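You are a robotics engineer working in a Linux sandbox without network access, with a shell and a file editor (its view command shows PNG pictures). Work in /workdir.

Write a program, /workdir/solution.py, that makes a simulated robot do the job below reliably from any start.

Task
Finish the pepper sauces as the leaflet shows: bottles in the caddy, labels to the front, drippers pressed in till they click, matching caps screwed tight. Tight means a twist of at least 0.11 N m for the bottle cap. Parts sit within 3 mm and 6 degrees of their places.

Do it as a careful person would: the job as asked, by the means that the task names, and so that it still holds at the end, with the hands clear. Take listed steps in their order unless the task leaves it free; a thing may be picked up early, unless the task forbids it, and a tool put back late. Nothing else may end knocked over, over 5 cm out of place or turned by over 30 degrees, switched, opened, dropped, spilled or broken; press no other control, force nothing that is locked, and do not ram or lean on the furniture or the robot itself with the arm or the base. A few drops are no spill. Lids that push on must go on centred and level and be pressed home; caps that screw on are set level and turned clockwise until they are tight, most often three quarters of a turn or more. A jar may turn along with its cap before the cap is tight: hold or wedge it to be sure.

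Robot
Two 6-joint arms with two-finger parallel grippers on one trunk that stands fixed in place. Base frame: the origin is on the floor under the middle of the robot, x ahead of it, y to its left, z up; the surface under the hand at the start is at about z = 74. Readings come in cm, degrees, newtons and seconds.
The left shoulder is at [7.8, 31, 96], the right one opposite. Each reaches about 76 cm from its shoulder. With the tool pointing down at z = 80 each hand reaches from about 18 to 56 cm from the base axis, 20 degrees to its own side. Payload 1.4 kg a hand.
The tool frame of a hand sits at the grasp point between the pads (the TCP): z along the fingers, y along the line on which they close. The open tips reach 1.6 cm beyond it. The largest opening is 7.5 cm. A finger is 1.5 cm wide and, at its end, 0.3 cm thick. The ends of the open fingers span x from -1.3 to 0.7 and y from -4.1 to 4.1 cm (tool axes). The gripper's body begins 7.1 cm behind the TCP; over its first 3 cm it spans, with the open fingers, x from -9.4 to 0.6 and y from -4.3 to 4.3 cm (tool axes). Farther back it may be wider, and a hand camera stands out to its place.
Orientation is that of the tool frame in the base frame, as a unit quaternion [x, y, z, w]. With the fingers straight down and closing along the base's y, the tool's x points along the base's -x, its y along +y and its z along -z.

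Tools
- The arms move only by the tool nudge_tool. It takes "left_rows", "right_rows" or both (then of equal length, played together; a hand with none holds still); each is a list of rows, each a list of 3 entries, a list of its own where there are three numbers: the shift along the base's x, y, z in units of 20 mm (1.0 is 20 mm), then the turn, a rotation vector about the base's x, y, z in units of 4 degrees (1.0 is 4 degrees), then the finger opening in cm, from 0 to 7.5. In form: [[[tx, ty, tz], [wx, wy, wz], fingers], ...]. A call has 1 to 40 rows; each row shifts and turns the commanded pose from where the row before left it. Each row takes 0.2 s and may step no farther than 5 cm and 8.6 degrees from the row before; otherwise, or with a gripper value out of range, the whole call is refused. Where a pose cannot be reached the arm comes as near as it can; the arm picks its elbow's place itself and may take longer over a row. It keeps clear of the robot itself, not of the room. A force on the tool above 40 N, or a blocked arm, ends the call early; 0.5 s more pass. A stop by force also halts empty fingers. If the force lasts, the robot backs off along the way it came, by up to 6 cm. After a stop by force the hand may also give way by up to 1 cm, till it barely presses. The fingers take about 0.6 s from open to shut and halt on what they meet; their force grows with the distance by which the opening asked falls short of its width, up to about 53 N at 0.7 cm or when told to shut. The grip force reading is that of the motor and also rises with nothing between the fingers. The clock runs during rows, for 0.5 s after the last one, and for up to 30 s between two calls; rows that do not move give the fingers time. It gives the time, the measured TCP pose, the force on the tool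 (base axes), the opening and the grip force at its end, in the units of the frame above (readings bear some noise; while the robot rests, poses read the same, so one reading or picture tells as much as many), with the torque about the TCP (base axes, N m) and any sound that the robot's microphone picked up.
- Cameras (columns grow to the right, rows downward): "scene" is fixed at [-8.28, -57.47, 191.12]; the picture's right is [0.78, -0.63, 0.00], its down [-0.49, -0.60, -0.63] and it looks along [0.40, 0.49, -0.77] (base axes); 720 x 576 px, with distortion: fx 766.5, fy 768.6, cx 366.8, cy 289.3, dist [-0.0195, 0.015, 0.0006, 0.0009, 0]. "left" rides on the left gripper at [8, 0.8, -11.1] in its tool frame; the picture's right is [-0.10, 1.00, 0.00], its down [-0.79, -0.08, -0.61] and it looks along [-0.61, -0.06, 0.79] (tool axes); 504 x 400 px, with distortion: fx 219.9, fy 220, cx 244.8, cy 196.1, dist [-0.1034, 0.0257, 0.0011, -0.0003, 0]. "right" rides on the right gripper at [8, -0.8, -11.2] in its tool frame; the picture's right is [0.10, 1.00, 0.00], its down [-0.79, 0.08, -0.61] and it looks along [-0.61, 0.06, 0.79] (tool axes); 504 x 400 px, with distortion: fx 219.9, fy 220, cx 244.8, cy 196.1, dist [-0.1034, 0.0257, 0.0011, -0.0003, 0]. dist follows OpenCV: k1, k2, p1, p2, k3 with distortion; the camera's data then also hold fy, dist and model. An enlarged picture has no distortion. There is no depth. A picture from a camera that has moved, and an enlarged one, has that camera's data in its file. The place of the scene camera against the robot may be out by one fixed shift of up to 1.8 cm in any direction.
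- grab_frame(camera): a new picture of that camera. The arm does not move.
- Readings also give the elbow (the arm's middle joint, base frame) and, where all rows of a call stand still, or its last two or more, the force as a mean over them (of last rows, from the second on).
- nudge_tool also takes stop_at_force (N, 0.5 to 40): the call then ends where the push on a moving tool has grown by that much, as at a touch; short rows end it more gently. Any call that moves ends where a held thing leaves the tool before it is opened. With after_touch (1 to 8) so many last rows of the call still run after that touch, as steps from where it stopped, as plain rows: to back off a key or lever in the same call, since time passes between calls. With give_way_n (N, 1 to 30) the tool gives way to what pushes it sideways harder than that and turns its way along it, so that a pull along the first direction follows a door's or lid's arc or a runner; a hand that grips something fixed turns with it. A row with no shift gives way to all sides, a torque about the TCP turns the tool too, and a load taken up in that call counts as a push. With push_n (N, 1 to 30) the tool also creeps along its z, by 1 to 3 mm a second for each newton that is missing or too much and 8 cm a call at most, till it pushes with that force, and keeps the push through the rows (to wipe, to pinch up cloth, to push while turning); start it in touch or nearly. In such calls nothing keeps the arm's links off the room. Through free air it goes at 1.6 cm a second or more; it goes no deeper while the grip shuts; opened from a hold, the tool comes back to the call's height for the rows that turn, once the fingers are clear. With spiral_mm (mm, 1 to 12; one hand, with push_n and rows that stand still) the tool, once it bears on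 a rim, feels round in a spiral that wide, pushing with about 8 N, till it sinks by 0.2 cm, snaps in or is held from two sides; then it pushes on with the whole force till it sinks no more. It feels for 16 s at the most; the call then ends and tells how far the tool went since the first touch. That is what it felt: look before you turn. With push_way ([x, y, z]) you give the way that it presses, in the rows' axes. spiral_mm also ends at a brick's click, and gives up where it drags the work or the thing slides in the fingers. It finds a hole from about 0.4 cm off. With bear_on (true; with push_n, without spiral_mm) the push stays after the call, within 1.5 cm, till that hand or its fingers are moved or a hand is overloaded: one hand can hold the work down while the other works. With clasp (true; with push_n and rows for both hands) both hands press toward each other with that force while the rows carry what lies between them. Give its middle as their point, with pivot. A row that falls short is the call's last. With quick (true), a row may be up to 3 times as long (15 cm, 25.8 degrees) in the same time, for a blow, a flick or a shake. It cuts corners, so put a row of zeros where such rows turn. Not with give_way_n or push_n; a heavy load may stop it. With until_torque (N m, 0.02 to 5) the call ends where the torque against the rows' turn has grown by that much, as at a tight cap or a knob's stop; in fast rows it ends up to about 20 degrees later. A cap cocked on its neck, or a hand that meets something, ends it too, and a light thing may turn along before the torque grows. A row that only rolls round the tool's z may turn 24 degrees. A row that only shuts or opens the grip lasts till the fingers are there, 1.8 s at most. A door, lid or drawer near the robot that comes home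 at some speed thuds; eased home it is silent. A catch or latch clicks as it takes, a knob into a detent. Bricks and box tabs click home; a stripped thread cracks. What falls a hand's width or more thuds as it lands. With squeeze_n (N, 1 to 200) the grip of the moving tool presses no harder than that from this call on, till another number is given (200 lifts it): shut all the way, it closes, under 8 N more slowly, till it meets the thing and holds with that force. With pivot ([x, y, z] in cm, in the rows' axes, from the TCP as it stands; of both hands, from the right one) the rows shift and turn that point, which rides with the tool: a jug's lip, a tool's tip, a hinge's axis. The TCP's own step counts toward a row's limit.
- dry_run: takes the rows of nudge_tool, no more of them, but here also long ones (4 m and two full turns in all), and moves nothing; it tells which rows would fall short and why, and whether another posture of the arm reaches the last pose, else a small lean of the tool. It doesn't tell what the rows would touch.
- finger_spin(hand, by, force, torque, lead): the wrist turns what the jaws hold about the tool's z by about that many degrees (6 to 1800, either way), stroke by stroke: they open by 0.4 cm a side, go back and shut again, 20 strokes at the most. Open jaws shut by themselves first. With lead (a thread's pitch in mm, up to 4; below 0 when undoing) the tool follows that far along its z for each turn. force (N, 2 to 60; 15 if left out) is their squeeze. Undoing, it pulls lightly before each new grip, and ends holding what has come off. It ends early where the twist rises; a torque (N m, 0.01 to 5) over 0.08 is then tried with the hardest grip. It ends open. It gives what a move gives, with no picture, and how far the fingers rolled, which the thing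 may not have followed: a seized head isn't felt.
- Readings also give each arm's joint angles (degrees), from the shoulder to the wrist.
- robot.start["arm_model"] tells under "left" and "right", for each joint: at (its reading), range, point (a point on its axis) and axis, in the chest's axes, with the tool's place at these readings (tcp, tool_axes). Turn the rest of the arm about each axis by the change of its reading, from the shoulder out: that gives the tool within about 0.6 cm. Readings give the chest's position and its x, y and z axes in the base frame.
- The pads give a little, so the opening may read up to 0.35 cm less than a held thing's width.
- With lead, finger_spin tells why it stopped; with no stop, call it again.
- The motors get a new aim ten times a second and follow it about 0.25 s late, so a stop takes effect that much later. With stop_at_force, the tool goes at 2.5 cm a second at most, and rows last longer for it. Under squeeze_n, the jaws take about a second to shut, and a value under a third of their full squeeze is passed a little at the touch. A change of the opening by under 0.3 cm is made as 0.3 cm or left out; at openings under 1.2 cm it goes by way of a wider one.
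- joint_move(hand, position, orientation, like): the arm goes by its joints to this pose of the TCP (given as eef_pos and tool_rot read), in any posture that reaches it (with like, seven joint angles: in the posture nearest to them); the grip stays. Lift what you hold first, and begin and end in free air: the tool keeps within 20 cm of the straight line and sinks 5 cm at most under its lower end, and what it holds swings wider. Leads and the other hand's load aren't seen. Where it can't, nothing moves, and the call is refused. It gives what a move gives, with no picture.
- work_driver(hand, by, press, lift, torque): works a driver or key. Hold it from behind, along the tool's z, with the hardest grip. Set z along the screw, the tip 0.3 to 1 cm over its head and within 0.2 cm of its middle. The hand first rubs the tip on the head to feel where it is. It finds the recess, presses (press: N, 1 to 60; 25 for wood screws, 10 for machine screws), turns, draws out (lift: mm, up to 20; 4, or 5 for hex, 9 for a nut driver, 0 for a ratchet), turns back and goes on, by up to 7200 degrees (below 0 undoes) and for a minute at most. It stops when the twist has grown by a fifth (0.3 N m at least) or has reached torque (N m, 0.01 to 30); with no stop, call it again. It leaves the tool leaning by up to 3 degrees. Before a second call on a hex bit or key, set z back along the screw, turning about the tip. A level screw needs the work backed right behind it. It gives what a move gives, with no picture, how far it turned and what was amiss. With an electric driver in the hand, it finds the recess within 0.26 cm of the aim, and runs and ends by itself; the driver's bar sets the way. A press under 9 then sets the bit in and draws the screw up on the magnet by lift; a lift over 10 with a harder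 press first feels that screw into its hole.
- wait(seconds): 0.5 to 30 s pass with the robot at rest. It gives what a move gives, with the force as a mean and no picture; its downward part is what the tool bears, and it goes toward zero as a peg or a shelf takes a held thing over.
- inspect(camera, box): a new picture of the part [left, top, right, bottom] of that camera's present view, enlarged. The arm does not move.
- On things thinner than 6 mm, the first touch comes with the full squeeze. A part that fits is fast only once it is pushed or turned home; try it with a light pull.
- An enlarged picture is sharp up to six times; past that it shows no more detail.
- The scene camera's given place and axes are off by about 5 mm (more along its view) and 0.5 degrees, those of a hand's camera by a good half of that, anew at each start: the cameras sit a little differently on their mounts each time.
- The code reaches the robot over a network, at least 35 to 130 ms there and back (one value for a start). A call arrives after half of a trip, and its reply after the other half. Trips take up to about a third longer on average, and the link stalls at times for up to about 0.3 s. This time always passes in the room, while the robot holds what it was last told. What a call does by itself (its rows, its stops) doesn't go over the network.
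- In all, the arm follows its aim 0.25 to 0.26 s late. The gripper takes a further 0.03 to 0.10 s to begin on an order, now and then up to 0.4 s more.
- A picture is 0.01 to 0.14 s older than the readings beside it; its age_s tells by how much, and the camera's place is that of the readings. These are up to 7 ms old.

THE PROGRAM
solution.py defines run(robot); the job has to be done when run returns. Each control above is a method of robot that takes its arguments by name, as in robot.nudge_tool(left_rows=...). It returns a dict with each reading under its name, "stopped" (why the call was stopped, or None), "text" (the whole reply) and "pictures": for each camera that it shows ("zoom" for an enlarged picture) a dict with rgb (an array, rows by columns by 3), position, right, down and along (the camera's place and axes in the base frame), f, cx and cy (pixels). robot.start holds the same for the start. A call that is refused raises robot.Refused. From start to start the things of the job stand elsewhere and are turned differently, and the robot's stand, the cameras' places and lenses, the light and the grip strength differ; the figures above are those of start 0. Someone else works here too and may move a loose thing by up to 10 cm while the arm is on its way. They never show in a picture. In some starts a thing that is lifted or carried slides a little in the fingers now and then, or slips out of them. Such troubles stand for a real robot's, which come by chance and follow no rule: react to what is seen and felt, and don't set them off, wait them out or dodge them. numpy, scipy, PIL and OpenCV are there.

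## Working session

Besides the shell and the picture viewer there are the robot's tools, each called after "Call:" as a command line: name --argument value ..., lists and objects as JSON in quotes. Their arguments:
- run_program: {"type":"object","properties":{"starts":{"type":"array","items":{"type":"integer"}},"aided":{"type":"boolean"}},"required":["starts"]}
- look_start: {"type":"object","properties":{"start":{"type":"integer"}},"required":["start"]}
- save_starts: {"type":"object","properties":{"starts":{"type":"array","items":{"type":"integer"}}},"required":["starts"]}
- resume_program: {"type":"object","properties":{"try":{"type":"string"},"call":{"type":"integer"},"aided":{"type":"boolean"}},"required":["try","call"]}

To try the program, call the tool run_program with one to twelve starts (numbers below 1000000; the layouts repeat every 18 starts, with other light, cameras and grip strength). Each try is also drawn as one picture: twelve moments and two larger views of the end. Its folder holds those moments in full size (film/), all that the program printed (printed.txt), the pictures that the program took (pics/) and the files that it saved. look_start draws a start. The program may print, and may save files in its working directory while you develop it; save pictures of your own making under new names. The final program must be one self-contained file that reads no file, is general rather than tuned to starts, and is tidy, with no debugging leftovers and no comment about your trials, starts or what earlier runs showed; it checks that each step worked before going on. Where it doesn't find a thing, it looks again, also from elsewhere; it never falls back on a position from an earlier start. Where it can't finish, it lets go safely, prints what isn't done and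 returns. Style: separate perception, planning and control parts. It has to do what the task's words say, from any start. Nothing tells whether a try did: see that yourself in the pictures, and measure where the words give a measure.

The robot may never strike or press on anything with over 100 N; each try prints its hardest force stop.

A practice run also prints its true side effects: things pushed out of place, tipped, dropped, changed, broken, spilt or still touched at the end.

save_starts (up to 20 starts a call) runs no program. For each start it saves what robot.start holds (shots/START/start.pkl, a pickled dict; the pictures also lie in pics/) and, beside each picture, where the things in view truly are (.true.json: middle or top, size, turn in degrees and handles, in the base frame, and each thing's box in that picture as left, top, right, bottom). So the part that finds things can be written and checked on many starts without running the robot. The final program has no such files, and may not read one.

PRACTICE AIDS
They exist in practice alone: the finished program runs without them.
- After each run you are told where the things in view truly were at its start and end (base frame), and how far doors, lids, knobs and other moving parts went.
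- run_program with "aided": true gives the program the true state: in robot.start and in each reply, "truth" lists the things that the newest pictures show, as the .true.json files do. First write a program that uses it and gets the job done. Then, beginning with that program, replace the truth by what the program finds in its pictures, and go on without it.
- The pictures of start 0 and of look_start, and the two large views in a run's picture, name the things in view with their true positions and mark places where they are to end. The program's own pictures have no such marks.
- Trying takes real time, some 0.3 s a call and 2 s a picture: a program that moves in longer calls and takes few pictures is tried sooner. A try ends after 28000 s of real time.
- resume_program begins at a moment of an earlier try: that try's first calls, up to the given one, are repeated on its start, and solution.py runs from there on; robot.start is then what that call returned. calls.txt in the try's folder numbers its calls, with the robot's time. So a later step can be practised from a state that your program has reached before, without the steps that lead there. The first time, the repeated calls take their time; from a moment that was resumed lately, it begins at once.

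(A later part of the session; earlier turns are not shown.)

Call:
run_program --starts '[108,109,110,111,112,113,114,115,116,117,118,119]' --aided true

```text
start 108: the program ran to its end; ended at 1734 s after 990 calls; force stops 0; side effects: none; picture: runs/027_start108/film.png
truly, at the start (base frame, cm): sauce caddy middle [53.3, 5.8, 76.0], turned -143.0 degrees; pepper sauce bottle middle [61.3, 22.7, 79.9], turned -89.0 degrees; pepper sauce bottle middle [56.2, 29.8, 79.9], turned -5.0 degrees; pepper sauce bottle middle [38.8, 23.2, 79.9], turned 38.0 degrees; dripper middle [43.1, -17.9, 76.0], turned -104.0 degrees; bottle cap middle [51.5, -32.0, 75.7], turned -103.0 degrees; dripper middle [41.9, -22.8, 76.0], turned -104.0 degrees; bottle cap middle [54.6, -17.1, 75.7], turned -71.0 degrees; dripper middle [40.6, -27.6, 76.0], turned -104.0 degrees; bottle cap middle [66.3, -12.5, 75.7], turned -101.0 degrees; measuring cup middle [40.0, -56.0, 93.6], turned -90.0 degrees; rice jar middle [51.5, -58.0, 99.2], turned -80.0 degrees; lid middle [51.5, -58.0, 107.7], turned -80.0 degrees; dripper rest middle [41.9, -22.8, 74.8], turned -104.0 degrees; rice cooker heat dial middle [62.3, -65.0, 96.2], turned to 210.0 degrees (shut 210.0, open 0.0)
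truly, at the end (base frame, cm): sauce caddy middle [54.4, 2.5, 76.0], turned -135.0 degrees; pepper sauce bottle middle [59.7, 7.8, 80.9], turned -137.0 degrees; pepper sauce bottle middle [54.4, 2.5, 80.9], turned -137.0 degrees; pepper sauce bottle middle [49.0, -2.8, 80.9], turned -136.0 degrees; bottle cap middle [59.7, 7.8, 87.3], turned -123.0 degrees; bottle cap middle [54.4, 2.5, 87.3], turned -102.0 degrees; bottle cap middle [49.0, -2.8, 87.3], turned -124.0 degrees; measuring cup middle [40.0, -56.0, 93.6], turned -90.0 degrees; dripper rest middle [41.4, -22.8, 74.8], turned -103.0 degrees; rice jar middle [51.5, -58.0, 99.2], turned -80.0 degrees; lid middle [51.5, -58.0, 107.7], turned -80.0 degrees
truly, parts that move: rice cooker heat dial turns from 210 (shut) to 0 (open) degrees: 210 at the start, 210 to 210 on the way, 210 at the end
Starting over: the red bottle did not go into its pocket
Starting over: the dripper did not find the neck
Starting over: the green cap did not go over the neck
The pepper sauces are finished.
wall 1829 cpu 89 fits 235

start 109: the program ran to its end; ended at 1314 s after 830 calls; force stops 0; side effects: none; picture: runs/027_start109/film.png
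truly, at the start (base frame, cm): sauce caddy middle [54.8, -4.7, 76.0], turned -77.0 degrees; pepper sauce bottle middle [58.6, 14.8, 79.9], turned -61.0 degrees; pepper sauce bottle middle [48.7, 25.9, 79.9], turned 36.0 degrees; pepper sauce bottle middle [50.2, 11.6, 79.9], turned 0.0 degrees; dripper middle [36.8, -25.4, 76.0], turned -98.0 degrees; bottle cap middle [63.5, -27.9, 75.7], turned -71.0 degrees; dripper middle [36.1, -30.4, 76.0], turned -98.0 degrees; bottle cap middle [67.4, -19.6, 75.7], turned -108.0 degrees; dripper middle [35.4, -35.3, 76.0], turned -98.0 degrees; bottle cap middle [55.0, -30.6, 75.7], turned 28.0 degrees; dripper rest middle [36.1, -30.4, 74.8], turned -98.0 degrees; measuring cup middle [40.0, -66.0, 93.6], turned -90.0 degrees
truly, at the end (base frame, cm): sauce caddy middle [54.0, -5.9, 76.0], turned -80.0 degrees; pepper sauce bottle middle [52.7, 1.6, 80.9], turned -80.0 degrees; pepper sauce bottle middle [54.1, -5.9, 80.9], turned -80.0 degrees; pepper sauce bottle middle [55.3, -13.3, 80.9], turned -80.0 degrees; dripper middle [55.3, -13.3, 87.3], turned 11.0 degrees; bottle cap middle [63.5, -27.9, 75.7], turned -71.0 degrees; dripper middle [54.1, -5.9, 87.3], turned 11.0 degrees; bottle cap middle [67.4, -19.6, 75.7], turned -108.0 degrees; dripper middle [47.1, -25.0, 75.3], turned -36.0 degrees; bottle cap middle [55.0, -30.6, 75.7], turned 28.0 degrees; dripper rest middle [36.2, -30.3, 74.8], turned -99.0 degrees; measuring cup middle [40.0, -66.0, 93.6], turned -90.0 degrees
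Starting over: the red bottle did not go into its pocket
Starting over: the left arm has no clear way
Starting over: the caddy is not where it was
Starting over: the dripper did not find the neck
Not done: press a dripper into the green bottle; screw the green cap tight; screw the yellow cap tight; screw 
wall 1484 cpu 149 fits 311

start 110: the program ran to its end; ended at 2179 s after 1443 calls; force stops 1, the hardest at 103 N; side effects: none; picture: runs/027_start110/film.png
truly, at the start (base frame, cm): sauce caddy middle [44.1, 3.1, 76.0], turned -82.0 degrees; pepper sauce bottle middle [53.9, 20.7, 79.9], turned -107.0 degrees; pepper sauce bottle middle [34.4, 43.4, 79.9], turned 8.0 degrees; pepper sauce bottle middle [31.2, 15.7, 79.9], turned 115.0 degrees; dripper middle [36.0, -14.9, 76.0], turned -77.0 degrees; bottle cap middle [38.5, -35.2, 75.7], turned 87.0 degrees; dripper middle [37.2, -19.8, 76.0], turned -77.0 degrees; bottle cap middle [57.7, -13.0, 75.7], turned -68.0 degrees; dripper middle [38.3, -24.7, 76.0], turned -77.0 degrees; bottle cap middle [56.7, -24.6, 75.7], turned -64.0 degrees; dripper rest middle [37.2, -19.8, 74.8], turned -77.0 degrees; measuring cup middle [30.0, -56.0, 93.6], turned -90.0 degrees; rice jar middle [41.5, -58.0, 99.2], turned -80.0 degrees
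truly, at the end (base frame, cm): sauce caddy middle [40.8, -0.2, 76.0], turned -57.0 degrees; pepper sauce bottle middle [35.8, -35.1, 76.0], turned -108.0 degrees; pepper sauce bottle middle [40.8, -0.2, 80.9], turned -60.0 degrees; pepper sauce bottle middle [44.9, -6.5, 80.9], turned -59.0 degrees; dripper middle [41.9, -37.1, 76.0], turned -108.0 degrees; bottle cap middle [42.5, -37.3, 76.0], turned 72.0 degrees; dripper middle [40.8, -0.2, 87.3], turned -150.0 degrees; bottle cap middle [40.8, -0.2, 87.3], turned -64.0 degrees; dripper middle [44.9, -6.5, 87.3], turned -149.0 degrees; bottle cap middle [44.9, -6.5, 87.3], turned -30.0 degrees; measuring cup middle [30.0, -56.0, 93.6], turned -90.0 degrees; dripper rest middle [37.2, -19.0, 74.8], turned -79.0 degrees; rice jar middle [41.5, -58.0, 99.2], turned -80.0 degrees; rice cooker heat dial middle [52.3, -65.0, 96.2], turned to 210.0 degrees (shut 210.0, open 0.0)
truly, parts that move: rice cooker heat dial turns from 210 (shut) to 0 (open) degrees: 210 at the start, 210 to 210 on the way, 210 at the end; top drawer slides from 0 (shut) to 475 (open) mm: 0 at the start, 0 to 0 on the way, 0 at the end
Starting over: a pose is out of the left arm's reach
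Starting over: the green cap did not go over the neck
Starting over: the caddy is not where it was
Starting over: the right arm was stopped: stopped in row 5 (right hand): the force on the tool passed its limi
Starting over: the green cap is not where it was
wall 2194 cpu 135 fits 423

start 111: the program ran to its end; ended at 1422 s after 838 calls; force stops 0; side effects: none; picture: runs/027_start111/film.png
truly, at the start (base frame, cm): sauce caddy middle [39.8, 7.9, 76.0], turned -76.0 degrees; pepper sauce bottle middle [49.2, 29.8, 79.9], turned 168.0 degrees; pepper sauce bottle middle [41.3, 41.9, 79.9], turned -143.0 degrees; pepper sauce bottle middle [34.1, 26.2, 79.9], turned -72.0 degrees; dripper middle [38.7, -14.7, 76.0], turned -93.0 degrees; bottle cap middle [52.2, -26.0, 75.7], turned -102.0 degrees; dripper middle [38.5, -19.7, 76.0], turned -93.0 degrees; bottle cap middle [50.2, -9.9, 75.7], turned -81.0 degrees; dripper middle [38.3, -24.7, 76.0], turned -93.0 degrees; bottle cap middle [47.3, -18.3, 75.7], turned -131.0 degrees; dripper rest middle [38.5, -19.7, 74.8], turned -93.0 degrees; measuring cup middle [30.0, -51.0, 93.6], turned -90.0 degrees; rice jar middle [41.5, -53.0, 99.2], turned -80.0 degrees; lid middle [41.5, -53.0, 107.7], turned -80.0 degrees; leaflet middle [66.5, 37.7, 87.3], turned -93.0 degrees; leaflet middle [71.6, -12.0, 87.3], turned 90.0 degrees
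truly, at the end (base frame, cm): sauce caddy middle [40.1, 5.2, 76.0], turned -76.0 degrees; pepper sauce bottle middle [38.3, 12.5, 80.9], turned -79.0 degrees; pepper sauce bottle middle [40.1, 5.2, 80.9], turned -79.0 degrees; pepper sauce bottle middle [41.9, -2.1, 80.9], turned -79.0 degrees; dripper middle [38.3, 12.5, 87.3], turned -65.0 degrees; bottle cap middle [38.3, 12.5, 87.3], turned -59.0 degrees; dripper middle [41.9, -2.1, 87.3], turned -154.0 degrees; bottle cap middle [40.1, 5.2, 87.3], turned -84.0 degrees; dripper middle [40.1, 5.2, 87.3], turned 28.0 degrees; bottle cap middle [41.9, -2.1, 87.3], turned -173.0 degrees; measuring cup middle [30.0, -51.0, 93.6], turned -90.0 degrees; rice jar middle [41.5, -53.0, 99.2], turned -80.0 degrees; lid middle [41.5, -53.0, 107.7], turned -80.0 degrees; dripper rest middle [38.5, -20.0, 74.8], turned -94.0 degrees; rice cooker heat dial middle [52.3, -60.0, 96.2], turned to 210.0 degrees (shut 210.0, open 0.0); leaflet middle [66.5, 37.7, 87.3], turned -93.0 degrees
truly, parts that move: rice cooker heat dial turns from 210 (shut) to 0 (open) degrees: 210 at the start, 210 to 210 on the way, 210 at the end
Starting over: the green cap has been moved
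The pepper sauces are finished.
wall 1501 cpu 79 fits 212

start 112: the program ran to its end; ended at 1415 s after 829 calls; force stops 0; side effects: none; picture: runs/027_start112/film.png
truly, at the start (base frame, cm): sauce caddy middle [28.9, 3.1, 76.0], turned -96.0 degrees; pepper sauce bottle middle [41.9, 19.8, 79.9], turned -85.0 degrees; pepper sauce bottle middle [22.7, 25.7, 79.9], turned 82.0 degrees; pepper sauce bottle middle [38.6, 11.9, 79.9], turned -151.0 degrees; dripper middle [24.8, -19.7, 76.0], turned -90.0 degrees; bottle cap middle [38.2, -29.5, 75.7], turned 86.0 degrees; dripper middle [24.8, -24.7, 76.0], turned -90.0 degrees; bottle cap middle [42.5, -19.5, 75.7], turned -57.0 degrees; dripper middle [24.8, -29.7, 76.0], turned -90.0 degrees; bottle cap middle [35.2, -19.4, 75.7], turned -132.0 degrees; dripper rest middle [24.8, -24.7, 74.8], turned -90.0 degrees; leaflet middle [60.2, 33.5, 87.3], turned -82.0 degrees; leaflet middle [61.6, -17.0, 87.3], turned 90.0 degrees
truly, at the end (base frame, cm): sauce caddy middle [28.9, 3.1, 76.0], turned -96.0 degrees; pepper sauce bottle middle [29.7, 10.6, 80.9], turned -99.0 degrees; pepper sauce bottle middle [28.9, 3.1, 80.9], turned -99.0 degrees; pepper sauce bottle middle [28.1, -4.4, 80.9], turned -99.0 degrees; bottle cap middle [29.7, 10.6, 87.3], turned 147.0 degrees; bottle cap middle [28.9, 3.1, 87.3], turned -12.0 degrees; bottle cap middle [28.1, -4.4, 87.3], turned -152.0 degrees; measuring cup middle [20.0, -56.0, 93.6], turned -90.0 degrees; dripper rest middle [26.7, -24.9, 74.8], turned -83.0 degrees; rice jar middle [31.5, -58.0, 99.2], turned -80.0 degrees; leaflet middle [60.2, 33.5, 87.3], turned -82.0 degrees; leaflet middle [61.6, -17.0, 87.3],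 turned 90.0 degrees; rice cooker middle [55.3, -65.0, 100.5], turned -90.0 degrees
truly, parts that move: rice cooker heat dial turns from 210 (shut) to 0 (open) degrees: 210 at the start, 210 to 210 on the way, 210 at the end
CHECK FAILED red cap [-0.11  0.05  0.42]
Starting over: the green cap did not go over the neck
The pepper sauces are finished.
wall 1573 cpu 72 fits 213

start 113: the program ran to its end; ended at 1294 s after 736 calls; force stops 0; side effects: ps dripper on the floor; picture: runs/027_start113/film.png
truly, at the start (base frame, cm): sauce caddy middle [54.4, -4.7, 76.0], turned -117.0 degrees; pepper sauce bottle middle [56.8, 16.8, 79.9], turned -69.0 degrees; pepper sauce bottle middle [52.1, 27.3, 79.9], turned 18.0 degrees; pepper sauce bottle middle [48.9, 12.3, 79.9], turned 169.0 degrees; dripper middle [34.8, -14.9, 76.0], turned -94.0 degrees; bottle cap middle [44.4, -30.1, 75.7], turned -98.0 degrees; dripper middle [34.5, -19.9, 76.0], turned -94.0 degrees; bottle cap middle [62.0, -22.2, 75.7], turned -60.0 degrees; dripper middle [34.2, -24.9, 76.0], turned -94.0 degrees; bottle cap middle [56.2, -27.0, 75.7], turned 62.0 degrees; dripper rest middle [34.5, -19.9, 74.8], turned -94.0 degrees
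truly, at the end (base frame, cm): sauce caddy middle [54.4, -4.8, 76.0], turned -120.0 degrees; pepper sauce bottle middle [58.2, 1.7, 80.9], turned -120.0 degrees; pepper sauce bottle middle [54.4, -4.8, 80.9], turned -121.0 degrees; pepper sauce bottle middle [50.5, -11.3, 80.9], turned -120.0 degrees; dripper middle [-109.8, 30.3, 1.3], turned -52.0 degrees; bottle cap middle [44.4, -30.1, 75.7], turned -98.0 degrees; dripper middle [54.4, -4.8, 87.3], turned 73.0 degrees; bottle cap middle [62.0, -22.2, 75.7], turned -60.0 degrees; dripper middle [50.5, -11.3, 87.3], turned 89.0 degrees; bottle cap middle [56.2, -27.0, 75.7], turned 62.0 degrees; dripper rest middle [34.5, -20.0, 74.8], turned -94.0 degrees; leaflet middle [78.0, 18.4, 87.3], turned -86.0 degrees; measuring cup middle [40.0, -66.0, 93.6], turned -90.0 degrees; leaflet middle [81.6, -27.0, 87.3], turned 90.0 degrees
Starting over: a pose is out of the left arm's reach
Starting over: a pose is out of the right arm's reach
Starting over: the dripper did not click
Starting over: the caddy is not where it was
Starting over: no room to set the dripper down
wall 1458 cpu 120 fits 228

start 114: the program ran to its end; ended at 222 s after 146 calls; force stops 0; side effects: none; picture: runs/027_start114/film.png
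truly, at the start (base frame, cm): sauce caddy middle [35.2, 5.5, 76.0], turned -69.0 degrees; pepper sauce bottle middle [49.8, 19.5, 79.9], turned -41.0 degrees; pepper sauce bottle middle [37.6, 36.2, 79.9], turned -53.0 degrees; pepper sauce bottle middle [22.0, 11.9, 79.9], turned -103.0 degrees; dripper middle [20.6, -19.7, 76.0], turned -55.0 degrees; bottle cap middle [41.4, -31.2, 75.7], turned -146.0 degrees; dripper middle [23.5, -23.8, 76.0], turned -55.0 degrees; bottle cap middle [32.7, -23.2, 75.7], turned 95.0 degrees; dripper middle [26.4, -27.9, 76.0], turned -55.0 degrees; bottle cap middle [34.6, -14.4, 75.7], turned -95.0 degrees; dripper rest middle [23.5, -23.8, 74.8], turned -55.0 degrees; leaflet middle [65.0, 28.6, 87.3], turned -92.0 degrees; leaflet middle [66.6, -17.0, 87.3], turned 90.0 degrees
truly, at the end (base frame, cm): sauce caddy middle [35.2, 5.5, 76.0], turned -69.0 degrees; pepper sauce bottle middle [49.8, 19.5, 79.9], turned -41.0 degrees; pepper sauce bottle middle [35.2, 5.5, 80.9], turned -68.0 degrees; pepper sauce bottle middle [37.9, -1.5, 80.9], turned -68.0 degrees; dripper middle [20.6, -19.7, 76.0], turned -55.0 degrees; bottle cap middle [41.4, -31.2, 75.7], turned -146.0 degrees; dripper middle [23.5, -23.8, 76.0], turned -55.0 degrees; bottle cap middle [32.7, -23.2, 75.7], turned 95.0 degrees; dripper middle [26.4, -27.9, 76.0], turned -55.0 degrees; bottle cap middle [34.6, -14.4, 75.7], turned -95.0 degrees; measuring cup middle [25.0, -56.0, 93.6], turned -90.0 degrees; dripper rest middle [23.5, -23.8, 74.8], turned -55.0 degrees; rice jar middle [36.5, -58.0, 99.2], turned -80.0 degrees; rice cooker heat dial middle [47.3, -65.0, 96.2], turned to 210.0 degrees (shut 210.0, open 0.0); leaflet middle [65.0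, 28.6, 87.3], turned -92.0 degrees
truly, parts that move: rice cooker heat dial turns from 210 (shut) to 0 (open) degrees: 210 at the start, 210 to 210 on the way, 210 at the end
Starting over: the green bottle cannot be grasped
Not done: set the green bottle in the caddy; press a dripper into the green bottle; press a dripper into the y
wall 241 cpu 30 fits 58

start 115: the program ran to its end; ended at 625 s after 358 calls; force stops 3, the hardest at 40 N; side effects: none; picture: runs/027_start115/film.png
truly, at the start (base frame, cm): sauce caddy middle [48.8, -4.9, 76.0], turned 22.0 degrees; pepper sauce bottle middle [55.1, 19.3, 79.9], turned 91.0 degrees; pepper sauce bottle middle [56.7, 27.0, 79.9], turned 74.0 degrees; pepper sauce bottle middle [39.6, 17.3, 79.9], turned -137.0 degrees; dripper middle [39.6, -17.8, 76.0], turned -87.0 degrees; bottle cap middle [55.2, -35.9, 75.7], turned -104.0 degrees; dripper middle [39.9, -22.8, 76.0], turned -87.0 degrees; bottle cap middle [59.1, -19.8, 75.7], turned -162.0 degrees; dripper middle [40.2, -27.8, 76.0], turned -87.0 degrees; bottle cap middle [61.0, -26.2, 75.7], turned -112.0 degrees; dripper rest middle [39.9, -22.8, 74.8], turned -87.0 degrees; measuring cup middle [35.0, -61.0, 93.6], turned -90.0 degrees
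truly, at the end (base frame, cm): sauce caddy middle [47.1, -6.2, 76.0], turned 22.0 degrees; pepper sauce bottle middle [40.1, -8.9, 80.9], turned 22.0 degrees; pepper sauce bottle middle [56.7, 27.0, 79.9], turned 74.0 degrees; pepper sauce bottle middle [54.1, -3.4, 80.9], turned 23.0 degrees; dripper middle [39.6, -17.8, 76.0], turned -87.0 degrees; bottle cap middle [55.2, -35.9, 75.7], turned -104.0 degrees; dripper middle [39.9, -22.8, 76.0], turned -87.0 degrees; bottle cap middle [59.1, -19.8, 75.7], turned -162.0 degrees; dripper middle [40.2, -27.8, 76.0], turned -87.0 degrees; bottle cap middle [61.0, -26.2, 75.7], turned -112.0 degrees; measuring cup middle [35.0, -61.0, 93.6], turned -90.0 degrees; dripper rest middle [39.9, -22.8, 74.8], turned -87.0 degrees; rice jar middle [46.5, -63.0, 99.2], turned -80.0 degrees
Starting over: the front of the yellow bottle cannot be made out
Starting over: the left arm was stopped: stopped in row 7 (left hand): the force on the tool passed its limit 
Starting over: the left arm was stopped: stopped in row 8 (left hand): the force on the tool passed its limit 
Starting over: the left arm was stopped: stopped in row 10 (left hand): the force on the tool passed its limit
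Not done: set the yellow bottle in the caddy; press a dripper into the green bottle; press a dripper into the 
wall 617 cpu 100 fits 151

start 116: the program ran to its end; ended at 653 s after 411 calls; force stops 2, the hardest at 40 N; side effects: none; picture: runs/027_start116/film.png
truly, at the start (base frame, cm): sauce caddy middle [50.2, 0.5, 76.0], turned -101.0 degrees; pepper sauce bottle middle [56.3, 16.7, 79.9], turned -89.0 degrees; pepper sauce bottle middle [55.7, 36.1, 79.9], turned 172.0 degrees; pepper sauce bottle middle [36.4, 10.8, 79.9], turned 28.0 degrees; dripper middle [36.2, -23.2, 76.0], turned -84.0 degrees; bottle cap middle [50.9, -37.1, 75.7], turned -88.0 degrees; dripper middle [36.8, -28.2, 76.0], turned -84.0 degrees; bottle cap middle [56.1, -21.2, 75.7], turned 18.0 degrees; dripper middle [37.3, -33.1, 76.0], turned -84.0 degrees; bottle cap middle [66.8, -27.7, 75.7], turned -29.0 degrees; dripper rest middle [36.8, -28.2, 74.8], turned -84.0 degrees; measuring cup middle [40.0, -61.0, 93.6], turned -90.0 degrees; rice jar middle [51.5, -63.0, 99.2], turned -80.0 degrees; lid middle [51.5, -63.0, 107.7], turned -80.0 degrees
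truly, at the end (base frame, cm): sauce caddy middle [52.2, -0.5, 76.0], turned -97.0 degrees; pepper sauce bottle middle [53.0, 6.9, 80.9], turned -97.0 degrees; pepper sauce bottle middle [55.7, 36.1, 79.9], turned 172.0 degrees; pepper sauce bottle middle [51.4, -7.9, 80.9], turned -97.0 degrees; dripper middle [36.2, -23.2, 76.0], turned -84.0 degrees; bottle cap middle [50.9, -37.1, 75.7], turned -88.0 degrees; dripper middle [36.8, -28.2, 76.0], turned -84.0 degrees; bottle cap middle [56.1, -21.2, 75.7], turned 18.0 degrees; dripper middle [37.3, -33.1, 76.0], turned -84.0 degrees; bottle cap middle [66.8, -27.7, 75.7], turned -29.0 degrees; dripper rest middle [36.8, -28.2, 74.8], turned -84.0 degrees; measuring cup middle [40.0, -61.0, 93.6], turned -90.0 degrees; rice jar middle [51.5, -63.0, 99.2], turned -80.0 degrees; lid middle [51.5, -63.0, 107.7], turned -80.0 degrees
Starting over: the front of the yellow bottle cannot be made out
Starting over: the green bottle did not go into its pocket
Starting over: the left arm was stopped: stopped in row 9 (left hand): the force on the tool passed its limit 
Starting over: the left arm was stopped: stopped in row 13 (left hand): the force on the tool passed its limit
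Starting over: the caddy is not where it was
wall 626 cpu 72 fits 156

start 117: the program ran to its end; ended at 1587 s after 931 calls; force stops 0; side effects: none; picture: runs/027_start117/film.png
truly, at the start (base frame, cm): sauce caddy middle [45.4, -7.3, 76.0], turned -56.0 degrees; pepper sauce bottle middle [42.7, 15.9, 79.9], turned -74.0 degrees; pepper sauce bottle middle [51.7, 13.6, 79.9], turned -61.0 degrees; pepper sauce bottle middle [31.0, 5.3, 79.9], turned -94.0 degrees; dripper middle [35.7, -28.2, 76.0], turned -112.0 degrees; bottle cap middle [45.5, -43.9, 75.7], turned -105.0 degrees; dripper middle [33.8, -32.8, 76.0], turned -112.0 degrees; bottle cap middle [47.0, -26.7, 75.7], turned 11.0 degrees; dripper middle [31.9, -37.5, 76.0], turned -112.0 degrees; bottle cap middle [54.0, -33.2, 75.7], turned -89.0 degrees; dripper rest middle [33.8, -32.8, 74.8], turned -112.0 degrees; measuring cup middle [30.0, -66.0, 93.6], turned -90.0 degrees; rice jar middle [41.5, -68.0, 99.2], turned -80.0 degrees
truly, at the end (base frame, cm): sauce caddy middle [42.7, -6.6, 76.0], turned -73.0 degrees; pepper sauce bottle middle [40.6, 0.6, 80.9], turned -75.0 degrees; pepper sauce bottle middle [42.7, -6.6, 80.9], turned -76.0 degrees; pepper sauce bottle middle [44.9, -13.8, 80.9], turned -76.0 degrees; dripper middle [40.6, 0.6, 87.3], turned 133.0 degrees; bottle cap middle [40.6, 0.6, 87.3], turned -52.0 degrees; dripper middle [42.7, -6.6, 87.3], turned 178.0 degrees; bottle cap middle [42.7, -6.6, 87.3], turned 18.0 degrees; dripper middle [44.9, -13.8, 87.3], turned -164.0 degrees; bottle cap middle [44.9, -13.8, 87.3], turned -54.0 degrees; dripper rest middle [34.4, -33.1, 74.8], turned -112.0 degrees; measuring cup middle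 [30.0, -66.0, 93.6], turned -90.0 degrees; rice jar middle [41.5, -68.0, 99.2], turned -80.0 degrees
Starting over: the left arm was stopped: stopped in row 6 (left hand): the held thing left the tool; the comma
Starting over: the caddy is not where it was
The pepper sauces are finished.
wall 1691 cpu 84 fits 231

start 118: the program ran to its end; ended at 1817 s after 1072 calls; force stops 0; side effects: none; picture: runs/027_start118/film.png
truly, at the start (base frame, cm): sauce caddy middle [38.6, 0.4, 76.0], turned -122.0 degrees; pepper sauce bottle middle [48.6, 16.8, 79.9], turned -62.0 degrees; pepper sauce bottle middle [41.7, 32.3, 79.9], turned -3.0 degrees; pepper sauce bottle middle [38.0, 19.3, 79.9], turned -22.0 degrees; dripper middle [33.6, -19.1, 76.0], turned -119.0 degrees; bottle cap middle [46.5, -32.9, 75.7], turned 74.0 degrees; dripper middle [31.2, -23.5, 76.0], turned -119.0 degrees; bottle cap middle [45.5, -21.2, 75.7], turned -55.0 degrees; dripper middle [28.7, -27.9, 76.0], turned -119.0 degrees; bottle cap middle [57.0, -24.6, 75.7], turned -92.0 degrees; dripper rest middle [31.2, -23.5, 74.8], turned -119.0 degrees; measuring cup middle [30.0, -61.0, 93.6], turned -90.0 degrees; rice jar middle [41.5, -63.0, 99.2], turned -80.0 degrees; lid middle [41.5, -63.0, 107.7], turned -80.0 degrees
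truly, at the end (base frame, cm): sauce caddy middle [40.8, 3.3, 76.0], turned -125.0 degrees; pepper sauce bottle middle [45.1, 9.4, 80.9], turned -129.0 degrees; pepper sauce bottle middle [40.8, 3.3, 80.9], turned -129.0 degrees; pepper sauce bottle middle [36.4, -2.8, 80.9], turned -128.0 degrees; dripper middle [45.1, 9.4, 87.3], turned -94.0 degrees; bottle cap middle [45.1, 9.4, 87.3], turned 56.0 degrees; dripper middle [40.8, 3.3, 87.3], turned -155.0 degrees; bottle cap middle [40.8, 3.3, 87.3], turned -19.0 degrees; dripper middle [36.4, -2.8, 87.3], turned -146.0 degrees; bottle cap middle [36.4, -2.8, 87.3], turned -47.0 degrees; dripper rest middle [31.4, -23.2, 74.8], turned -118.0 degrees; measuring cup middle [30.0, -61.0, 93.6], turned -90.0 degrees; rice jar middle [41.5, -63.0, 99.2], turned -80.0 degrees; lid middle [41.5, -63.0, 107.7], turned -80.0 degrees; leaflet middle [67.4, 28.7, 87.3], turned -83.0 degrees
truly, parts that move: rice cooker heat dial turns from 210 (shut) to 0 (open) degrees: 210 at the start, 210 to 210 on the way, 210 at the end
Starting over: the dripper did not find the neck
Starting over: the dripper did not click
Starting over: the caddy is not where it was
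CHECK FAILED dripper [0. 0. 0.]
CHECK FAILED yellow cap [-0.28  0.09  0.51]
wall 2051 cpu 129 fits 296

start 119: the program ran to its end; ended at 1520 s after 915 calls; force stops 0; side effects: none; picture: runs/027_start119/film.png
truly, at the start (base frame, cm): sauce caddy middle [50.3, -7.9, 76.0], turned -124.0 degrees; pepper sauce bottle middle [47.6, 14.1, 79.9], turned -55.0 degrees; pepper sauce bottle middle [43.3, 25.2, 79.9], turned -43.0 degrees; pepper sauce bottle middle [34.5, 7.0, 79.9], turned -58.0 degrees; dripper middle [41.6, -26.8, 76.0], turned -99.0 degrees; bottle cap middle [56.4, -43.3, 75.7], turned -8.0 degrees; dripper middle [40.8, -31.8, 76.0], turned -99.0 degrees; bottle cap middle [53.6, -24.3, 75.7], turned -94.0 degrees; dripper middle [40.0, -36.7, 76.0], turned -99.0 degrees; bottle cap middle [59.4, -25.7, 75.7], turned -94.0 degrees; dripper rest middle [40.8, -31.8, 74.8], turned -99.0 degrees; measuring cup middle [35.0, -66.0, 93.6], turned -90.0 degrees; rice jar middle [46.5, -68.0, 99.2], turned -80.0 degrees; lid middle [46.5, -68.0, 107.7], turned -80.0 degrees
truly, at the end (base frame, cm): sauce caddy middle [49.1, -10.7, 76.0], turned -121.0 degrees; pepper sauce bottle middle [52.9, -4.3, 80.9], turned -122.0 degrees; pepper sauce bottle middle [49.1, -10.7, 80.9], turned -122.0 degrees; pepper sauce bottle middle [45.2, -17.1, 80.9], turned -123.0 degrees; bottle cap middle [52.9, -4.3, 87.3], turned 124.0 degrees; bottle cap middle [49.1, -10.7, 87.3], turned -65.0 degrees; bottle cap middle [45.2, -17.1, 87.3], turned -63.0 degrees; dripper rest middle [40.6, -31.8, 74.8], turned -99.0 degrees; measuring cup middle [35.0, -66.0, 93.6], turned -90.0 degrees; rice jar middle [46.5, -68.0, 99.2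], turned -80.0 degrees; lid middle [46.5, -68.0, 107.7], turned -80.0 degrees
Starting over: the right arm was stopped: stopped in row 5 (right hand): the held thing left the tool; the com
Starting over: the green cap did not go over the neck
Starting over: the caddy is not where it was
The pepper sauces are finished.
wall 1594 cpu 81 fits 232
```

```bash
cd /workdir; for s in 108 109 110 111 112 113 114 115 116 117 118 119; do echo "== $s"; grep -h "RECOVER\|TURNED\|CHECK" runs/027_start$s/log.txt | cut -c1-190 | awk '!s[substr($0,index($0,"]"))]++' | head -14; done
```

```text
== 108
[107 196] RECOVER the red bottle did not go into its pocket ['attempt:1907', 'set_bottle:1763']
[299 545] RECOVER the dripper did not find the neck ['attempt:1907', 'set_dripper:1806']
[419 746] RECOVER the green cap did not go over the neck ['attempt:1907', 'set_cap:1828']
[583 1041]     tighten TURNED 720
[785 1412]     tighten TURNED 732
[981 1805]     tighten TURNED 728
== 109
[176 335] RECOVER the red bottle did not go into its pocket ['attempt:1907', 'set_bottle:1763']
[179 342] RECOVER the left arm has no clear way ['attempt:1907', 'set_bottle:1752', 'move:1447', 'travel:1442']
[233 433] RECOVER the caddy is not where it was ['attempt:1907', 'set_bottle:1757', 'look:1531']
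[532 1016] RECOVER the dripper did not find the neck ['attempt:1907', 'set_dripper:1806']
[822 1473] RECOVER the caddy is not where it was ['attempt:1907', 'put_caddy_back:1737', 'look:1531']
== 110
[218 405] RECOVER a pose is out of the left arm's reach ['attempt:1907', 'set_dripper:1804', 'fetch:1679', 'pick:1627', 'line:1327', 'run:1322']
[371 663] RECOVER the green cap did not go over the neck ['attempt:1907', 'set_cap:1828']
[531 947] RECOVER the caddy is not where it was ['attempt:1907', 'set_cap:1827', 'align:1787', 'see_neck:1795']
[758 1338]     tighten TURNED 724
[949 1697]     tighten TURNED 740
[960 1717] RECOVER the right arm was stopped: stopped in row 5 (right hand): the force on the tool passed its limit at 103 N (the readings are from after the stop); the commanded pose is now
[968 1729] RECOVER the green cap is not where it was ['attempt:1907', 'set_cap:1826', 'fetch:1679', 'pick:1623', 'approach:1606', 'look:1531']
[1025 1799] RECOVER the right arm was stopped: stopped in row 4 (right hand): the held thing left the tool; the commanded pose is now the measured one ['attempt:1907', 'set_cap:1827', 'align
[1071 1842] RECOVER not found: green cap ['attempt:1907', 'search:1520']
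== 111
[34 51] RECOVER the green cap has been moved ['attempt:1907', 'survey:1576', 'visit:1554', 'look:1534']
[496 855]     tighten TURNED 724
[666 1169]     tighten TURNED 728
[837 1498]     tighten TURNED 736
== 112
[460 860] PRINT CHECK FAILED red cap [-0.11  0.05  0.42]
[460 860]     tighten TURNED 724
[486 898] RECOVER the green cap did not go over the neck ['attempt:1907', 'set_cap:1828']
[652 1212]     tighten TURNED 716
[828 1570]     tighten TURNED 732
== 113
[84 155] RECOVER a pose is out of the left arm's reach ['attempt:1907', 'set_bottle:1756', 'reach:1377', 'line:1327', 'run:1322']
[182 358] RECOVER a pose is out of the right arm's reach ['attempt:1907', 'set_bottle:1746', 'fetch:1679', 'pick:1627', 'line:1327', 'run:1322']
[427 846] RECOVER the dripper did not click ['attempt:1907', 'set_dripper:1813']
[468 927] RECOVER the caddy is not where it was ['attempt:1907', 'set_dripper:1805', 'align:1787', 'see_neck:1795']
[557 1141] RECOVER a pose is out of the left arm's reach ['attempt:1907', 'set_dripper:1809', 'line:1327', 'run:1322']
[566 1156] RECOVER the caddy is not where it was ['attempt:1907', 'set_dripper:1805', 'align:1784', 'see_neck:1795']
[663 1343] RECOVER the caddy is not where it was ['attempt:1907', 'set_dripper:1805', 'align:1781', 'look:1531']
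[700 1407] RECOVER no room to set the dripper down ['attempt:1907', 'empty_hands:1665', 'put_down:1653']
[719 1440] RECOVER the caddy is not where it was ['attempt:1907', 'put_caddy_back:1737', 'look:1531']
[724 1446] RECOVER no room to set the dripper down ['attempt:1907', 'finish:1916', 'empty_hands:1665', 'put_down:1653']
== 114
[121 214] RECOVER the green bottle cannot be grasped ['attempt:1907', 'set_bottle:1746', 'fetch:1678']
== 115
[161 298] RECOVER the front of the yellow bottle cannot be made out ['attempt:1907', 'set_bottle:1746', 'fetch:1675', 'read_front:1563']
[333 581] RECOVER the left arm was stopped: stopped in row 7 (left hand): the force on the tool passed its limit at 40 N (the readings are from after the stop); the commanded pose is now the
[340 589] RECOVER the left arm was stopped: stopped in row 8 (left hand): the force on the tool passed its limit at 40 N (the readings are from after the stop); the commanded pose is now the
[347 599] RECOVER the left arm was stopped: stopped in row 10 (left hand): the force on the tool passed its limit at 40 N (the readings are from after the stop); the commanded pose is now th
== 116
[112 187] RECOVER the front of the yellow bottle cannot be made out ['attempt:1907', 'set_bottle:1746', 'fetch:1675', 'read_front:1563']
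[228 360] RECOVER the green bottle did not go into its pocket ['attempt:1907', 'set_bottle:1763']
[376 575] RECOVER the left arm was stopped: stopped in row 9 (left hand): the force on the tool passed its limit at 40 N (the readings are from after the stop); the commanded pose is now the
[384 586] RECOVER the left arm was stopped: stopped in row 13 (left hand): the force on the tool passed its limit at 40 N (the readings are from after the stop); the commanded pose is now th
[402 616] RECOVER the caddy is not where it was ['attempt:1907', 'put_caddy_back:1737', 'look:1531']
== 117
[155 258] RECOVER the left arm was stopped: stopped in row 6 (left hand): the held thing left the tool; the commanded pose is now the measured one ['attempt:1907', 'set_bottle:1752', 'move:1
[519 953]     tighten TURNED 720
[583 1039] RECOVER the caddy is not where it was ['attempt:1907', 'set_cap:1831', 'tighten:1857', 'centre:1847']
[744 1332]     tighten TURNED 724
[776 1379] RECOVER the caddy is not where it was ['attempt:1907', 'set_cap:1827', 'align:1784', 'see_neck:1795']
== 118
[259 495] RECOVER the dripper did not find the neck ['attempt:1907', 'set_dripper:1806']
[290 570] RECOVER the dripper did not click ['attempt:1907', 'set_dripper:1813']
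[306 607] RECOVER the caddy is not where it was ['attempt:1907', 'set_dripper:1805', 'align:1784', 'see_neck:1795']
[443 834] PRINT CHECK FAILED dripper [0. 0. 0.]
[665 1234] PRINT CHECK FAILED yellow cap [-0.28  0.09  0.51]
[665 1234]     tighten TURNED 728
[707 1307] RECOVER the green cap did not go over the neck ['attempt:1907', 'set_cap:1828']
[736 1362] RECOVER a pose is out of the right arm's reach ['attempt:1907', 'set_cap:1827', 'align:1783', 'hover:1778', 'reach:1377', 'line:1327', 'run:1322']
[904 1716] PRINT CHECK FAILED green cap [-0.26  0.02  0.46]
[1071 2049]     tighten TURNED 720
== 119
[81 125] RECOVER the right arm was stopped: stopped in row 5 (right hand): the held thing left the tool; the commanded pose is now the measured one ['attempt:1907', 'set_bottle:1752', 'move:
[524 908]     tighten TURNED 728
[555 951] RECOVER the green cap did not go over the neck ['attempt:1907', 'set_cap:1828']
[899 1566]     tighten TURNED 724
[907 1584] RECOVER the caddy is not where it was ['attempt:1907', 'put_caddy_back:1737', 'look:1531']
```

```bash
cd /workdir; for s in 108 109 110 111 112 113 114 115 116 117 118 119; do echo "$s $(stat -c '%w | %y' runs/027_start$s/log.txt | cut -c1-19,37-58)"; done; ls -la --time-style=full-iso solution.py runs/027_start108 | head -20; ls -d --time-style=full-iso -l runs/02[3-6]* | cut -c30-
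```

```text
108 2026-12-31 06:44:28| 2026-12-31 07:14:57.
109 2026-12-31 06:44:28| 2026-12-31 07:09:12.
110 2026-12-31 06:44:16| 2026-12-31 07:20:50.
111 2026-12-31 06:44:40| 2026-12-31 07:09:40.
112 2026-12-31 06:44:38| 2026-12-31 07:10:51.
113 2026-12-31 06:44:26| 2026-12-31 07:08:44.
114 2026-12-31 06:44:40| 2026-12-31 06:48:41.
115 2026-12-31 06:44:39| 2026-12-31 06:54:56.
116 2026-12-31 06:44:15| 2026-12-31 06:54:41.
117 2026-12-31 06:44:15| 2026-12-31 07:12:27.
118 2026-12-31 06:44:28| 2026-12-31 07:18:39.
119 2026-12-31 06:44:15| 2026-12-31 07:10:49.
-rw-r--r-- 1 agent agent 108416 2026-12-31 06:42:48.096293457 +0000 solution.py

runs/027_start108:
total 11244
drwxr-xr-x  4 agent agent    4096 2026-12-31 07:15:33.205202571 +0000 .
drwxr-xr-x 53 agent agent    4096 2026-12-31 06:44:38.825113920 +0000 ..
-rw-r--r--  1 agent agent   22384 1970-01-01 00:00:00.000000000 +0000 calls.txt
drwxr-xr-x  2 agent agent    4096 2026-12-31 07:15:33.121202567 +0000 film
-rw-r--r--  1 agent agent 1391718 1970-01-01 00:00:00.000000000 +0000 film.png
-rw-r--r--  1 agent agent  244559 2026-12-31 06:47:44.707466711 +0000 k0032.pkl
-rw-r--r--  1 agent agent  240478 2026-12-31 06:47:44.720865941 +0000 k0033.pkl
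-rw-r--r--  1 agent agent  243641 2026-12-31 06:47:44.733704240 +0000 k0034.pkl
-rw-r--r--  1 agent agent  278591 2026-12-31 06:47:44.756197934 +0000 k0035.pkl
-rw-r--r--  1 agent agent  260466 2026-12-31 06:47:44.768792302 +0000 k0036.pkl
-rw-r--r--  1 agent agent  278312 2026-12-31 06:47:44.794108600 +0000 k0037.pkl
-rw-r--r--  1 agent agent  259810 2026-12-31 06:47:44.812096317 +0000 k0038.pkl
-rw-r--r--  1 agent agent  273048 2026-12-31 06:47:44.838913077 +0000 k0039.pkl
-rw-r--r--  1 agent agent  265192 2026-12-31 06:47:44.855594742 +0000 k0040.pkl
-rw-r--r--  1 agent agent  257224 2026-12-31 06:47:44.875646162 +0000 k0041.pkl
-rw-r--r--  1 agent agent  294320 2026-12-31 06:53:33.465895181 +0000 k0104.pkl
8 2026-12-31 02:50:14.128441539 +0000 runs/023_start16
0 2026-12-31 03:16:55.404518090 +0000 runs/024_start16
6 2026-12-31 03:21:09.696530247 +0000 runs/025_start1
6 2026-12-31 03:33:08.296564600 +0000 runs/025_start16
6 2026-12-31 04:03:59.172653084 +0000 runs/026_start36
6 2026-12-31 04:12:07.592676433 +0000 runs/026_start37
0 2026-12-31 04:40:26.808757667 +0000 runs/026_start38
0 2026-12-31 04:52:07.984791187 +0000 runs/026_start40
8 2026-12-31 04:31:08.584730980 +0000 runs/026_start70
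```

```bash
cd /workdir; awk -F'[][ ]' '$2>=940 && $2<=1030' runs/027_start110/log.txt | cut -c1-220; cat runs/027_start110/printed.txt | tail -12
```

```text
[944 1690]     sweep 20 1 10 9 5 5 8 4 16 17 22 miss [-0.14  0.51 -0.57] [ 1.22 -0.05 -1.49] F [ 3.3 -4.8  2.8]
[946 1694]     grip (5.2,) -> 5.14 at [41.2 -2.1 87.8] h-48 t1
[949 1697]   v241 close yellow bottle  True sh 0.53 n 46 moved [ 0.29  0.07 -0.01] turn [-0.  -0.1  0.8] tilt 0.1 local [-0.09 -0.28  0.99]
[949 1697]   v242 close yellow cap  True sh 0.91 n 275 moved [ 0.    0.07 -0.04] turn [-1.   0.6 -0.4] tilt 1.1 local [-0.06  0.04 10.51]
[949 1697]     tighten TURNED 740
[949 1697] set_cap green
[949 1697]     grasp 1.3 right [ 43.2 -35.1  75.4] h-90 t20
[949 1697] pick right green cap 
[950 1701]     travel l [ 27.  30. 102.] h0 t6 miss [ 0.2   0.01 -0.76]
[951 1703]     travel r [ 43.2 -32.7  82. ] h-90 t20 miss [-0.04 -0.19  0.03]
[952 1704]   v243 examine r green cap r3.0 sc 0.66 sh 0.71 n 101 at [ 42.69 -37.93  71.74] moved [-0.52 -2.82 -1.39] yaw 0.3 tilt 1.7 err [-1.  -3.2  0.3 -0.3 -0.7  0.7]
[953 1705]   v244 examine r green cap r0.6 sc 0.69 sh 0.71 n 188 at [ 42.79 -38.5   71.3 ] moved [ 0.1  -0.58 -0.45] yaw 0.3 tilt 1.3 err [-1.  -3.2  0.3 -0.3 -0.7  0.7]
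[954 1705]   v245 examine r green cap r11.0 sc 0.66 sh 0.67 n 42 at [ 42.55 -37.25  72.29] moved [-0.66 -2.14 -0.84] yaw 0.3 tilt 0.4 err [-1.  -3.2  0.3 -0.3 -0.7  0.7]
[955 1706]   v246 examine r green cap r0.6 sc 0.74 sh 0.68 n 177 at [ 42.81 -38.52  71.91] moved [ 0.26 -1.27 -0.38] yaw 0.3 tilt 2.9 err [-1.  -3.2  0.3 -0.3 -0.7  0.7]
[960 1717]     reply stopped in row 5 (right hand): the force on the tool passed its limit  [] force [-1.2  0.5  4.5] width 5.14
[960 1717] PRINT Starting over: the right arm was stopped: stopped in row 5 (right hand): the force on the tool passed its limit at 103 N (the readings are from after the stop); the commanded pose is now the measured one
[960 1717] RECOVER the right arm was stopped: stopped in row 5 (right hand): the force on the tool passed its limit at 103 N (the readings are from after the stop); the commanded pose is now the measured one ['attempt:19
[963 1721] set_cap green
[963 1721]     grasp 1.4 right [ 42.7 -37.8  75. ] h16 t10
[963 1721] pick right green cap 
[964 1726]     travel r [ 41.6 -38.2  81.9] h16 t10 miss [ 0.02  0.01 -0.02]
[965 1727]   v247 examine r green cap r3.0 sc 0.69 sh 0.58 n 85 at [ 46.39 -34.36  72.44] moved [ 3.65  3.49 -0.28] yaw 0.7 tilt 0.9 err [-1.1 -2.1 -0.1 -0.1 -0.1  1.5]
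[966 1728]   v248 examine r green cap r0.6 sc 0.66 sh 0.53 n 152 at [ 46.48 -34.28  72.31] moved [ 0.09  0.08 -0.12] yaw 0.7 tilt 0.4 err [-1.1 -2.1 -0.1 -0.1 -0.1  1.5]
[967 1728]   v249 examine r green cap r11.0 sc 0.47 sh 0.57 n 46 at [ 41.26 -34.21  72.34] moved [-1.48  3.63 -0.37] yaw 0.7 tilt 0.8 err [-1.1 -2.1 -0.1 -0.1 -0.1  1.5]
[968 1729]   v250 examine r green cap r0.6 sc 0.54 sh 0.49 n 155 at [ 41.25 -34.02  72.39] moved [-0.01  0.2   0.05] yaw 0.7 tilt 0.7 err [-1.1 -2.1 -0.1 -0.1 -0.1  1.5]
[968 1729] PRINT Starting over: the green cap is not where it was
[968 1729] RECOVER the green cap is not where it was ['attempt:1907', 'set_cap:1826', 'fetch:1679', 'pick:1623', 'approach:1606', 'look:1531']
[970 1731] find_again green cap
[972 1735]     travel r [ 27. -30. 102.] h0 t6 miss [ 0.17 -0.02 -0.  ]
[973 1736]     travel l [ 27.  30. 102.] h0 t6 miss [-0.48  0.06 -0.13]
[975 1739]     travel l [ 30.  14. 102.] h0 t18 miss [-0.17  0.07  0.2 ]
[977 1740]   v251 examine l green cap r5.0 sc 0.73 sh 0.50 n 58 at [ 43.13 -37.74  73.  ] moved [ 0.23 -0.9  -1.  ] yaw 0.7 tilt 0.9 err [-1.2  6.2 -0.3  0.3  0.7 -0.6]
[978 1740]   v252 examine l green cap r0.6 sc 0.74 sh 0.45 n 79 at [ 43.54 -38.77  72.48] moved [ 0.41 -1.02 -0.51] yaw 0.7 tilt 2.0 err [-1.2  6.2 -0.3  0.3  0.7 -0.6]
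[979 1742]     travel l [ 30.  30. 102.] h0 t28 miss [-0.03 -0.14 -0.12]
[981 1745]     travel l [ 27.  30. 102.] h0 t6 miss [-0.16 -0.03  0.11]
[982 1745]     travel r [ 27. -30. 102.] h0 t6 miss [-0.06 -0.02  0.29]
[984 1747]   v253 examine r green cap r5.0 sc 0.62 sh 0.62 n 58 at [ 45.26 -35.94  72.6 ] moved [ 3.21 -0.59 -1.4 ] yaw 0.7 tilt 2.1 err [-1.1 -2.1 -0.1 -0.1 -0.1  1.5]
[985 1747]   v254 examine r green cap r0.6 sc 0.62 sh 0.67 n 89 at [ 45.54 -36.01  72.24] moved [ 0.29 -0.06 -0.35] yaw 0.7 tilt 2.7 err [-1.1 -2.1 -0.1 -0.1 -0.1  1.5]
[986 1748]   v255 examine r green cap r5.0 sc 0.52 sh 0.60 n 86 at [ 32.03 -35.66  72.77] moved [-0.85 -0.74 -1.23] yaw 0.7 tilt 0.7 err [-1.1 -2.1 -0.1 -0.1 -0.1  1.5]
[987 1749]   v256 examine r green cap r0.6 sc 0.46 sh 0.60 n 137 at [ 32.23 -35.91  71.52] moved [ 0.2  -0.24 -1.25] yaw 0.7 tilt 0.3 err [-1.1 -2.1 -0.1 -0.1 -0.1  1.5]
[988 1751]     travel r [ 30. -14. 102.] h0 t18 miss [0.06 0.01 0.16]
[990 1754]     travel r [ 30. -30. 102.] h0 t28 miss [ 0.03  0.14 -0.13]
[992 1755]   v257 examine r green cap r5.0 sc 0.71 sh 0.66 n 81 at [ 44.25 -35.87  73.96] moved [ 1.59 -0.24 -0.04] yaw 0.7 tilt 2.1 err [-1.1 -2.1 -0.1 -0.1 -0.1  1.5]
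[993 1756]   v258 examine r green cap r0.6 sc 0.71 sh 0.69 n 147 at [ 44.82 -35.96  73.36] moved [ 0.57 -0.09 -0.61] yaw 0.6 tilt 2.6 err [-1.1 -2.1 -0.1 -0.1 -0.1  1.5]
[993 1756] set_cap green
[993 1756]     grasp 0.8 right [ 45.  -35.6  75.9] h1 t10
[993 1756] pick right green cap 
[994 1760]     travel r [ 43.8 -35.6  82.8] h1 t10 miss [ 0.   -0.04  0.01]
[995 1761]   v259 examine r green cap r3.0 sc 0.69 sh 0.61 n 118 at [ 44.64 -35.63  74.26] moved [-0.38 -0.02  0.7 ] yaw 0.7 tilt 1.2 err [-0.5 -2.5 -0.1 -0.1 -0.1  1.6]
[996 1761]   v260 examine r green cap r0.6 sc 0.67 sh 0.59 n 189 at [ 44.58 -35.74  74.38] moved [-0.06 -0.11  0.12] yaw 0.7 tilt 0.4 err [-0.5 -2.5 -0.1 -0.1 -0.1  1.6]
[997 1762]   v261 examine r green cap r11.0 sc 0.70 sh 0.71 n 60 at [ 44.38 -35.68  74.64] moved [-0.64 -0.07  1.08] yaw 0.7 tilt 1.7 err [-0.5 -2.5 -0.1 -0.1 -0.1  1.6]
[998 1763]   v262 examine r green cap r0.6 sc 0.69 sh 0.59 n 181 at [ 44.62 -35.59  74.35] moved [ 0.24  0.09 -0.29] yaw 0.6 tilt 2.9 err [-0.5 -2.5 -0.1 -0.1 -0.1  1.6]
[1001 1766]   v263 examine r green cap r0.6 sc 0.66 sh 0.64 n 179 at [ 45.18 -35.48  73.81] moved [ 0.57  0.27 -0.36] yaw 0.3 tilt 1.9 err [-1.6 -2.5  0.3 -0.1 -0.1  1.5]
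[1002 1767]   v264 examine r green cap r3.0 sc 0.68 sh 0.67 n 112 at [ 45.43 -35.49  73.57] moved [ 0.83  0.27 -0.59] yaw 0.2 tilt 1.9 err [-1.6 -2.5  0.3 -0.1 -0.1  1.5]
[1003 1767]   v265 examine r green cap r0.6 sc 0.68 sh 0.65 n 187 at [ 45.52 -35.49  73.43] moved [ 0.09 -0.01 -0.14] yaw 0.2 tilt 2.3 err [-1.6 -2.5  0.3 -0.1 -0.1  1.5]
[1004 1768]   v266 examine r green cap r11.0 sc 0.66 sh 0.53 n 50 at [ 40.68 -35.22  73.25] moved [-3.93  0.54 -0.92] yaw 0.2 tilt 0.8 err [-1.6 -2.5  0.3 -0.1 -0.1  1.5]
[1005 1769]   v267 examine r green cap r0.6 sc 0.64 sh 0.62 n 191 at [ 40.71 -35.11  73.32] moved [0.04 0.11 0.07] yaw 0.3 tilt 1.1 err [-1.6 -2.5  0.3 -0.1 -0.1  1.5]
[1014 1782]     settle missed [ 0.21  0.17 -1.23] [ 0.37 -3.26  0.49]
[1015 1783]   v268 close green cap  True sh 0.61 n 218 moved [-0.15  0.08  0.17] turn [ 0.4 -0.2  0.1] tilt 0.5 local [ 45.27 -35.55  73.87]
[1020 1789]     settle missed [ 0.02  0.2  -0.99] [ 0.49 -2.55  0.23]
[1021 1791]     grip (0, 25) -> 2.76 at [ 45.3 -36.7  77.1] h-0 t8
[1022 1792]   v269 close green cap held True sh 0.65 n 165 moved [-0.47 -0.9   0.  ] turn [ 0.6 -0.6  0. ] tilt 1.3 local [0.89 0.27 3.15]
[1024 1796]   v270 close green cap held True sh 0.63 n 142 moved [ 0.38 -0.07 -0.06] turn [ 0.2  0.4 -0. ] tilt 1.6 local [0.53 0.2  3.27]
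[1024 1796] align right green bottle   
[1025 1799]     reply stopped in row 4 (right hand): the held thing left the tool; the comma [] force [ 2.1 -0.8  0.1] width 0.94
[1025 1799] PRINT Starting over: the right arm was stopped: stopped in row 4 (right hand): the held thing left the tool; the commanded pose is now the measured one
[1025 1799] RECOVER the right arm was stopped: stopped in row 4 (right hand): the held thing left the tool; the commanded pose is now the measured one ['attempt:1907', 'set_cap:1827', 'align:1780', 'move:1447', 'travel:1
[1028 1802]     grip (4,) -> 3.99 at [ 46.7 -35.9  78.9] h2 t14
[1030 1805]     travel r [ 27. -30. 102.] h0 t6 miss [ 0.22  0.11 -0.15]
Starting over: a pose is out of the left arm's reach
Starting over: the green cap did not go over the neck
Starting over: the caddy is not where it was
Starting over: the right arm was stopped: stopped in row 5 (right hand): the force on the tool passed its limi
Starting over: the green cap is not where it was
wall 2194 cpu 135 fits 423
```

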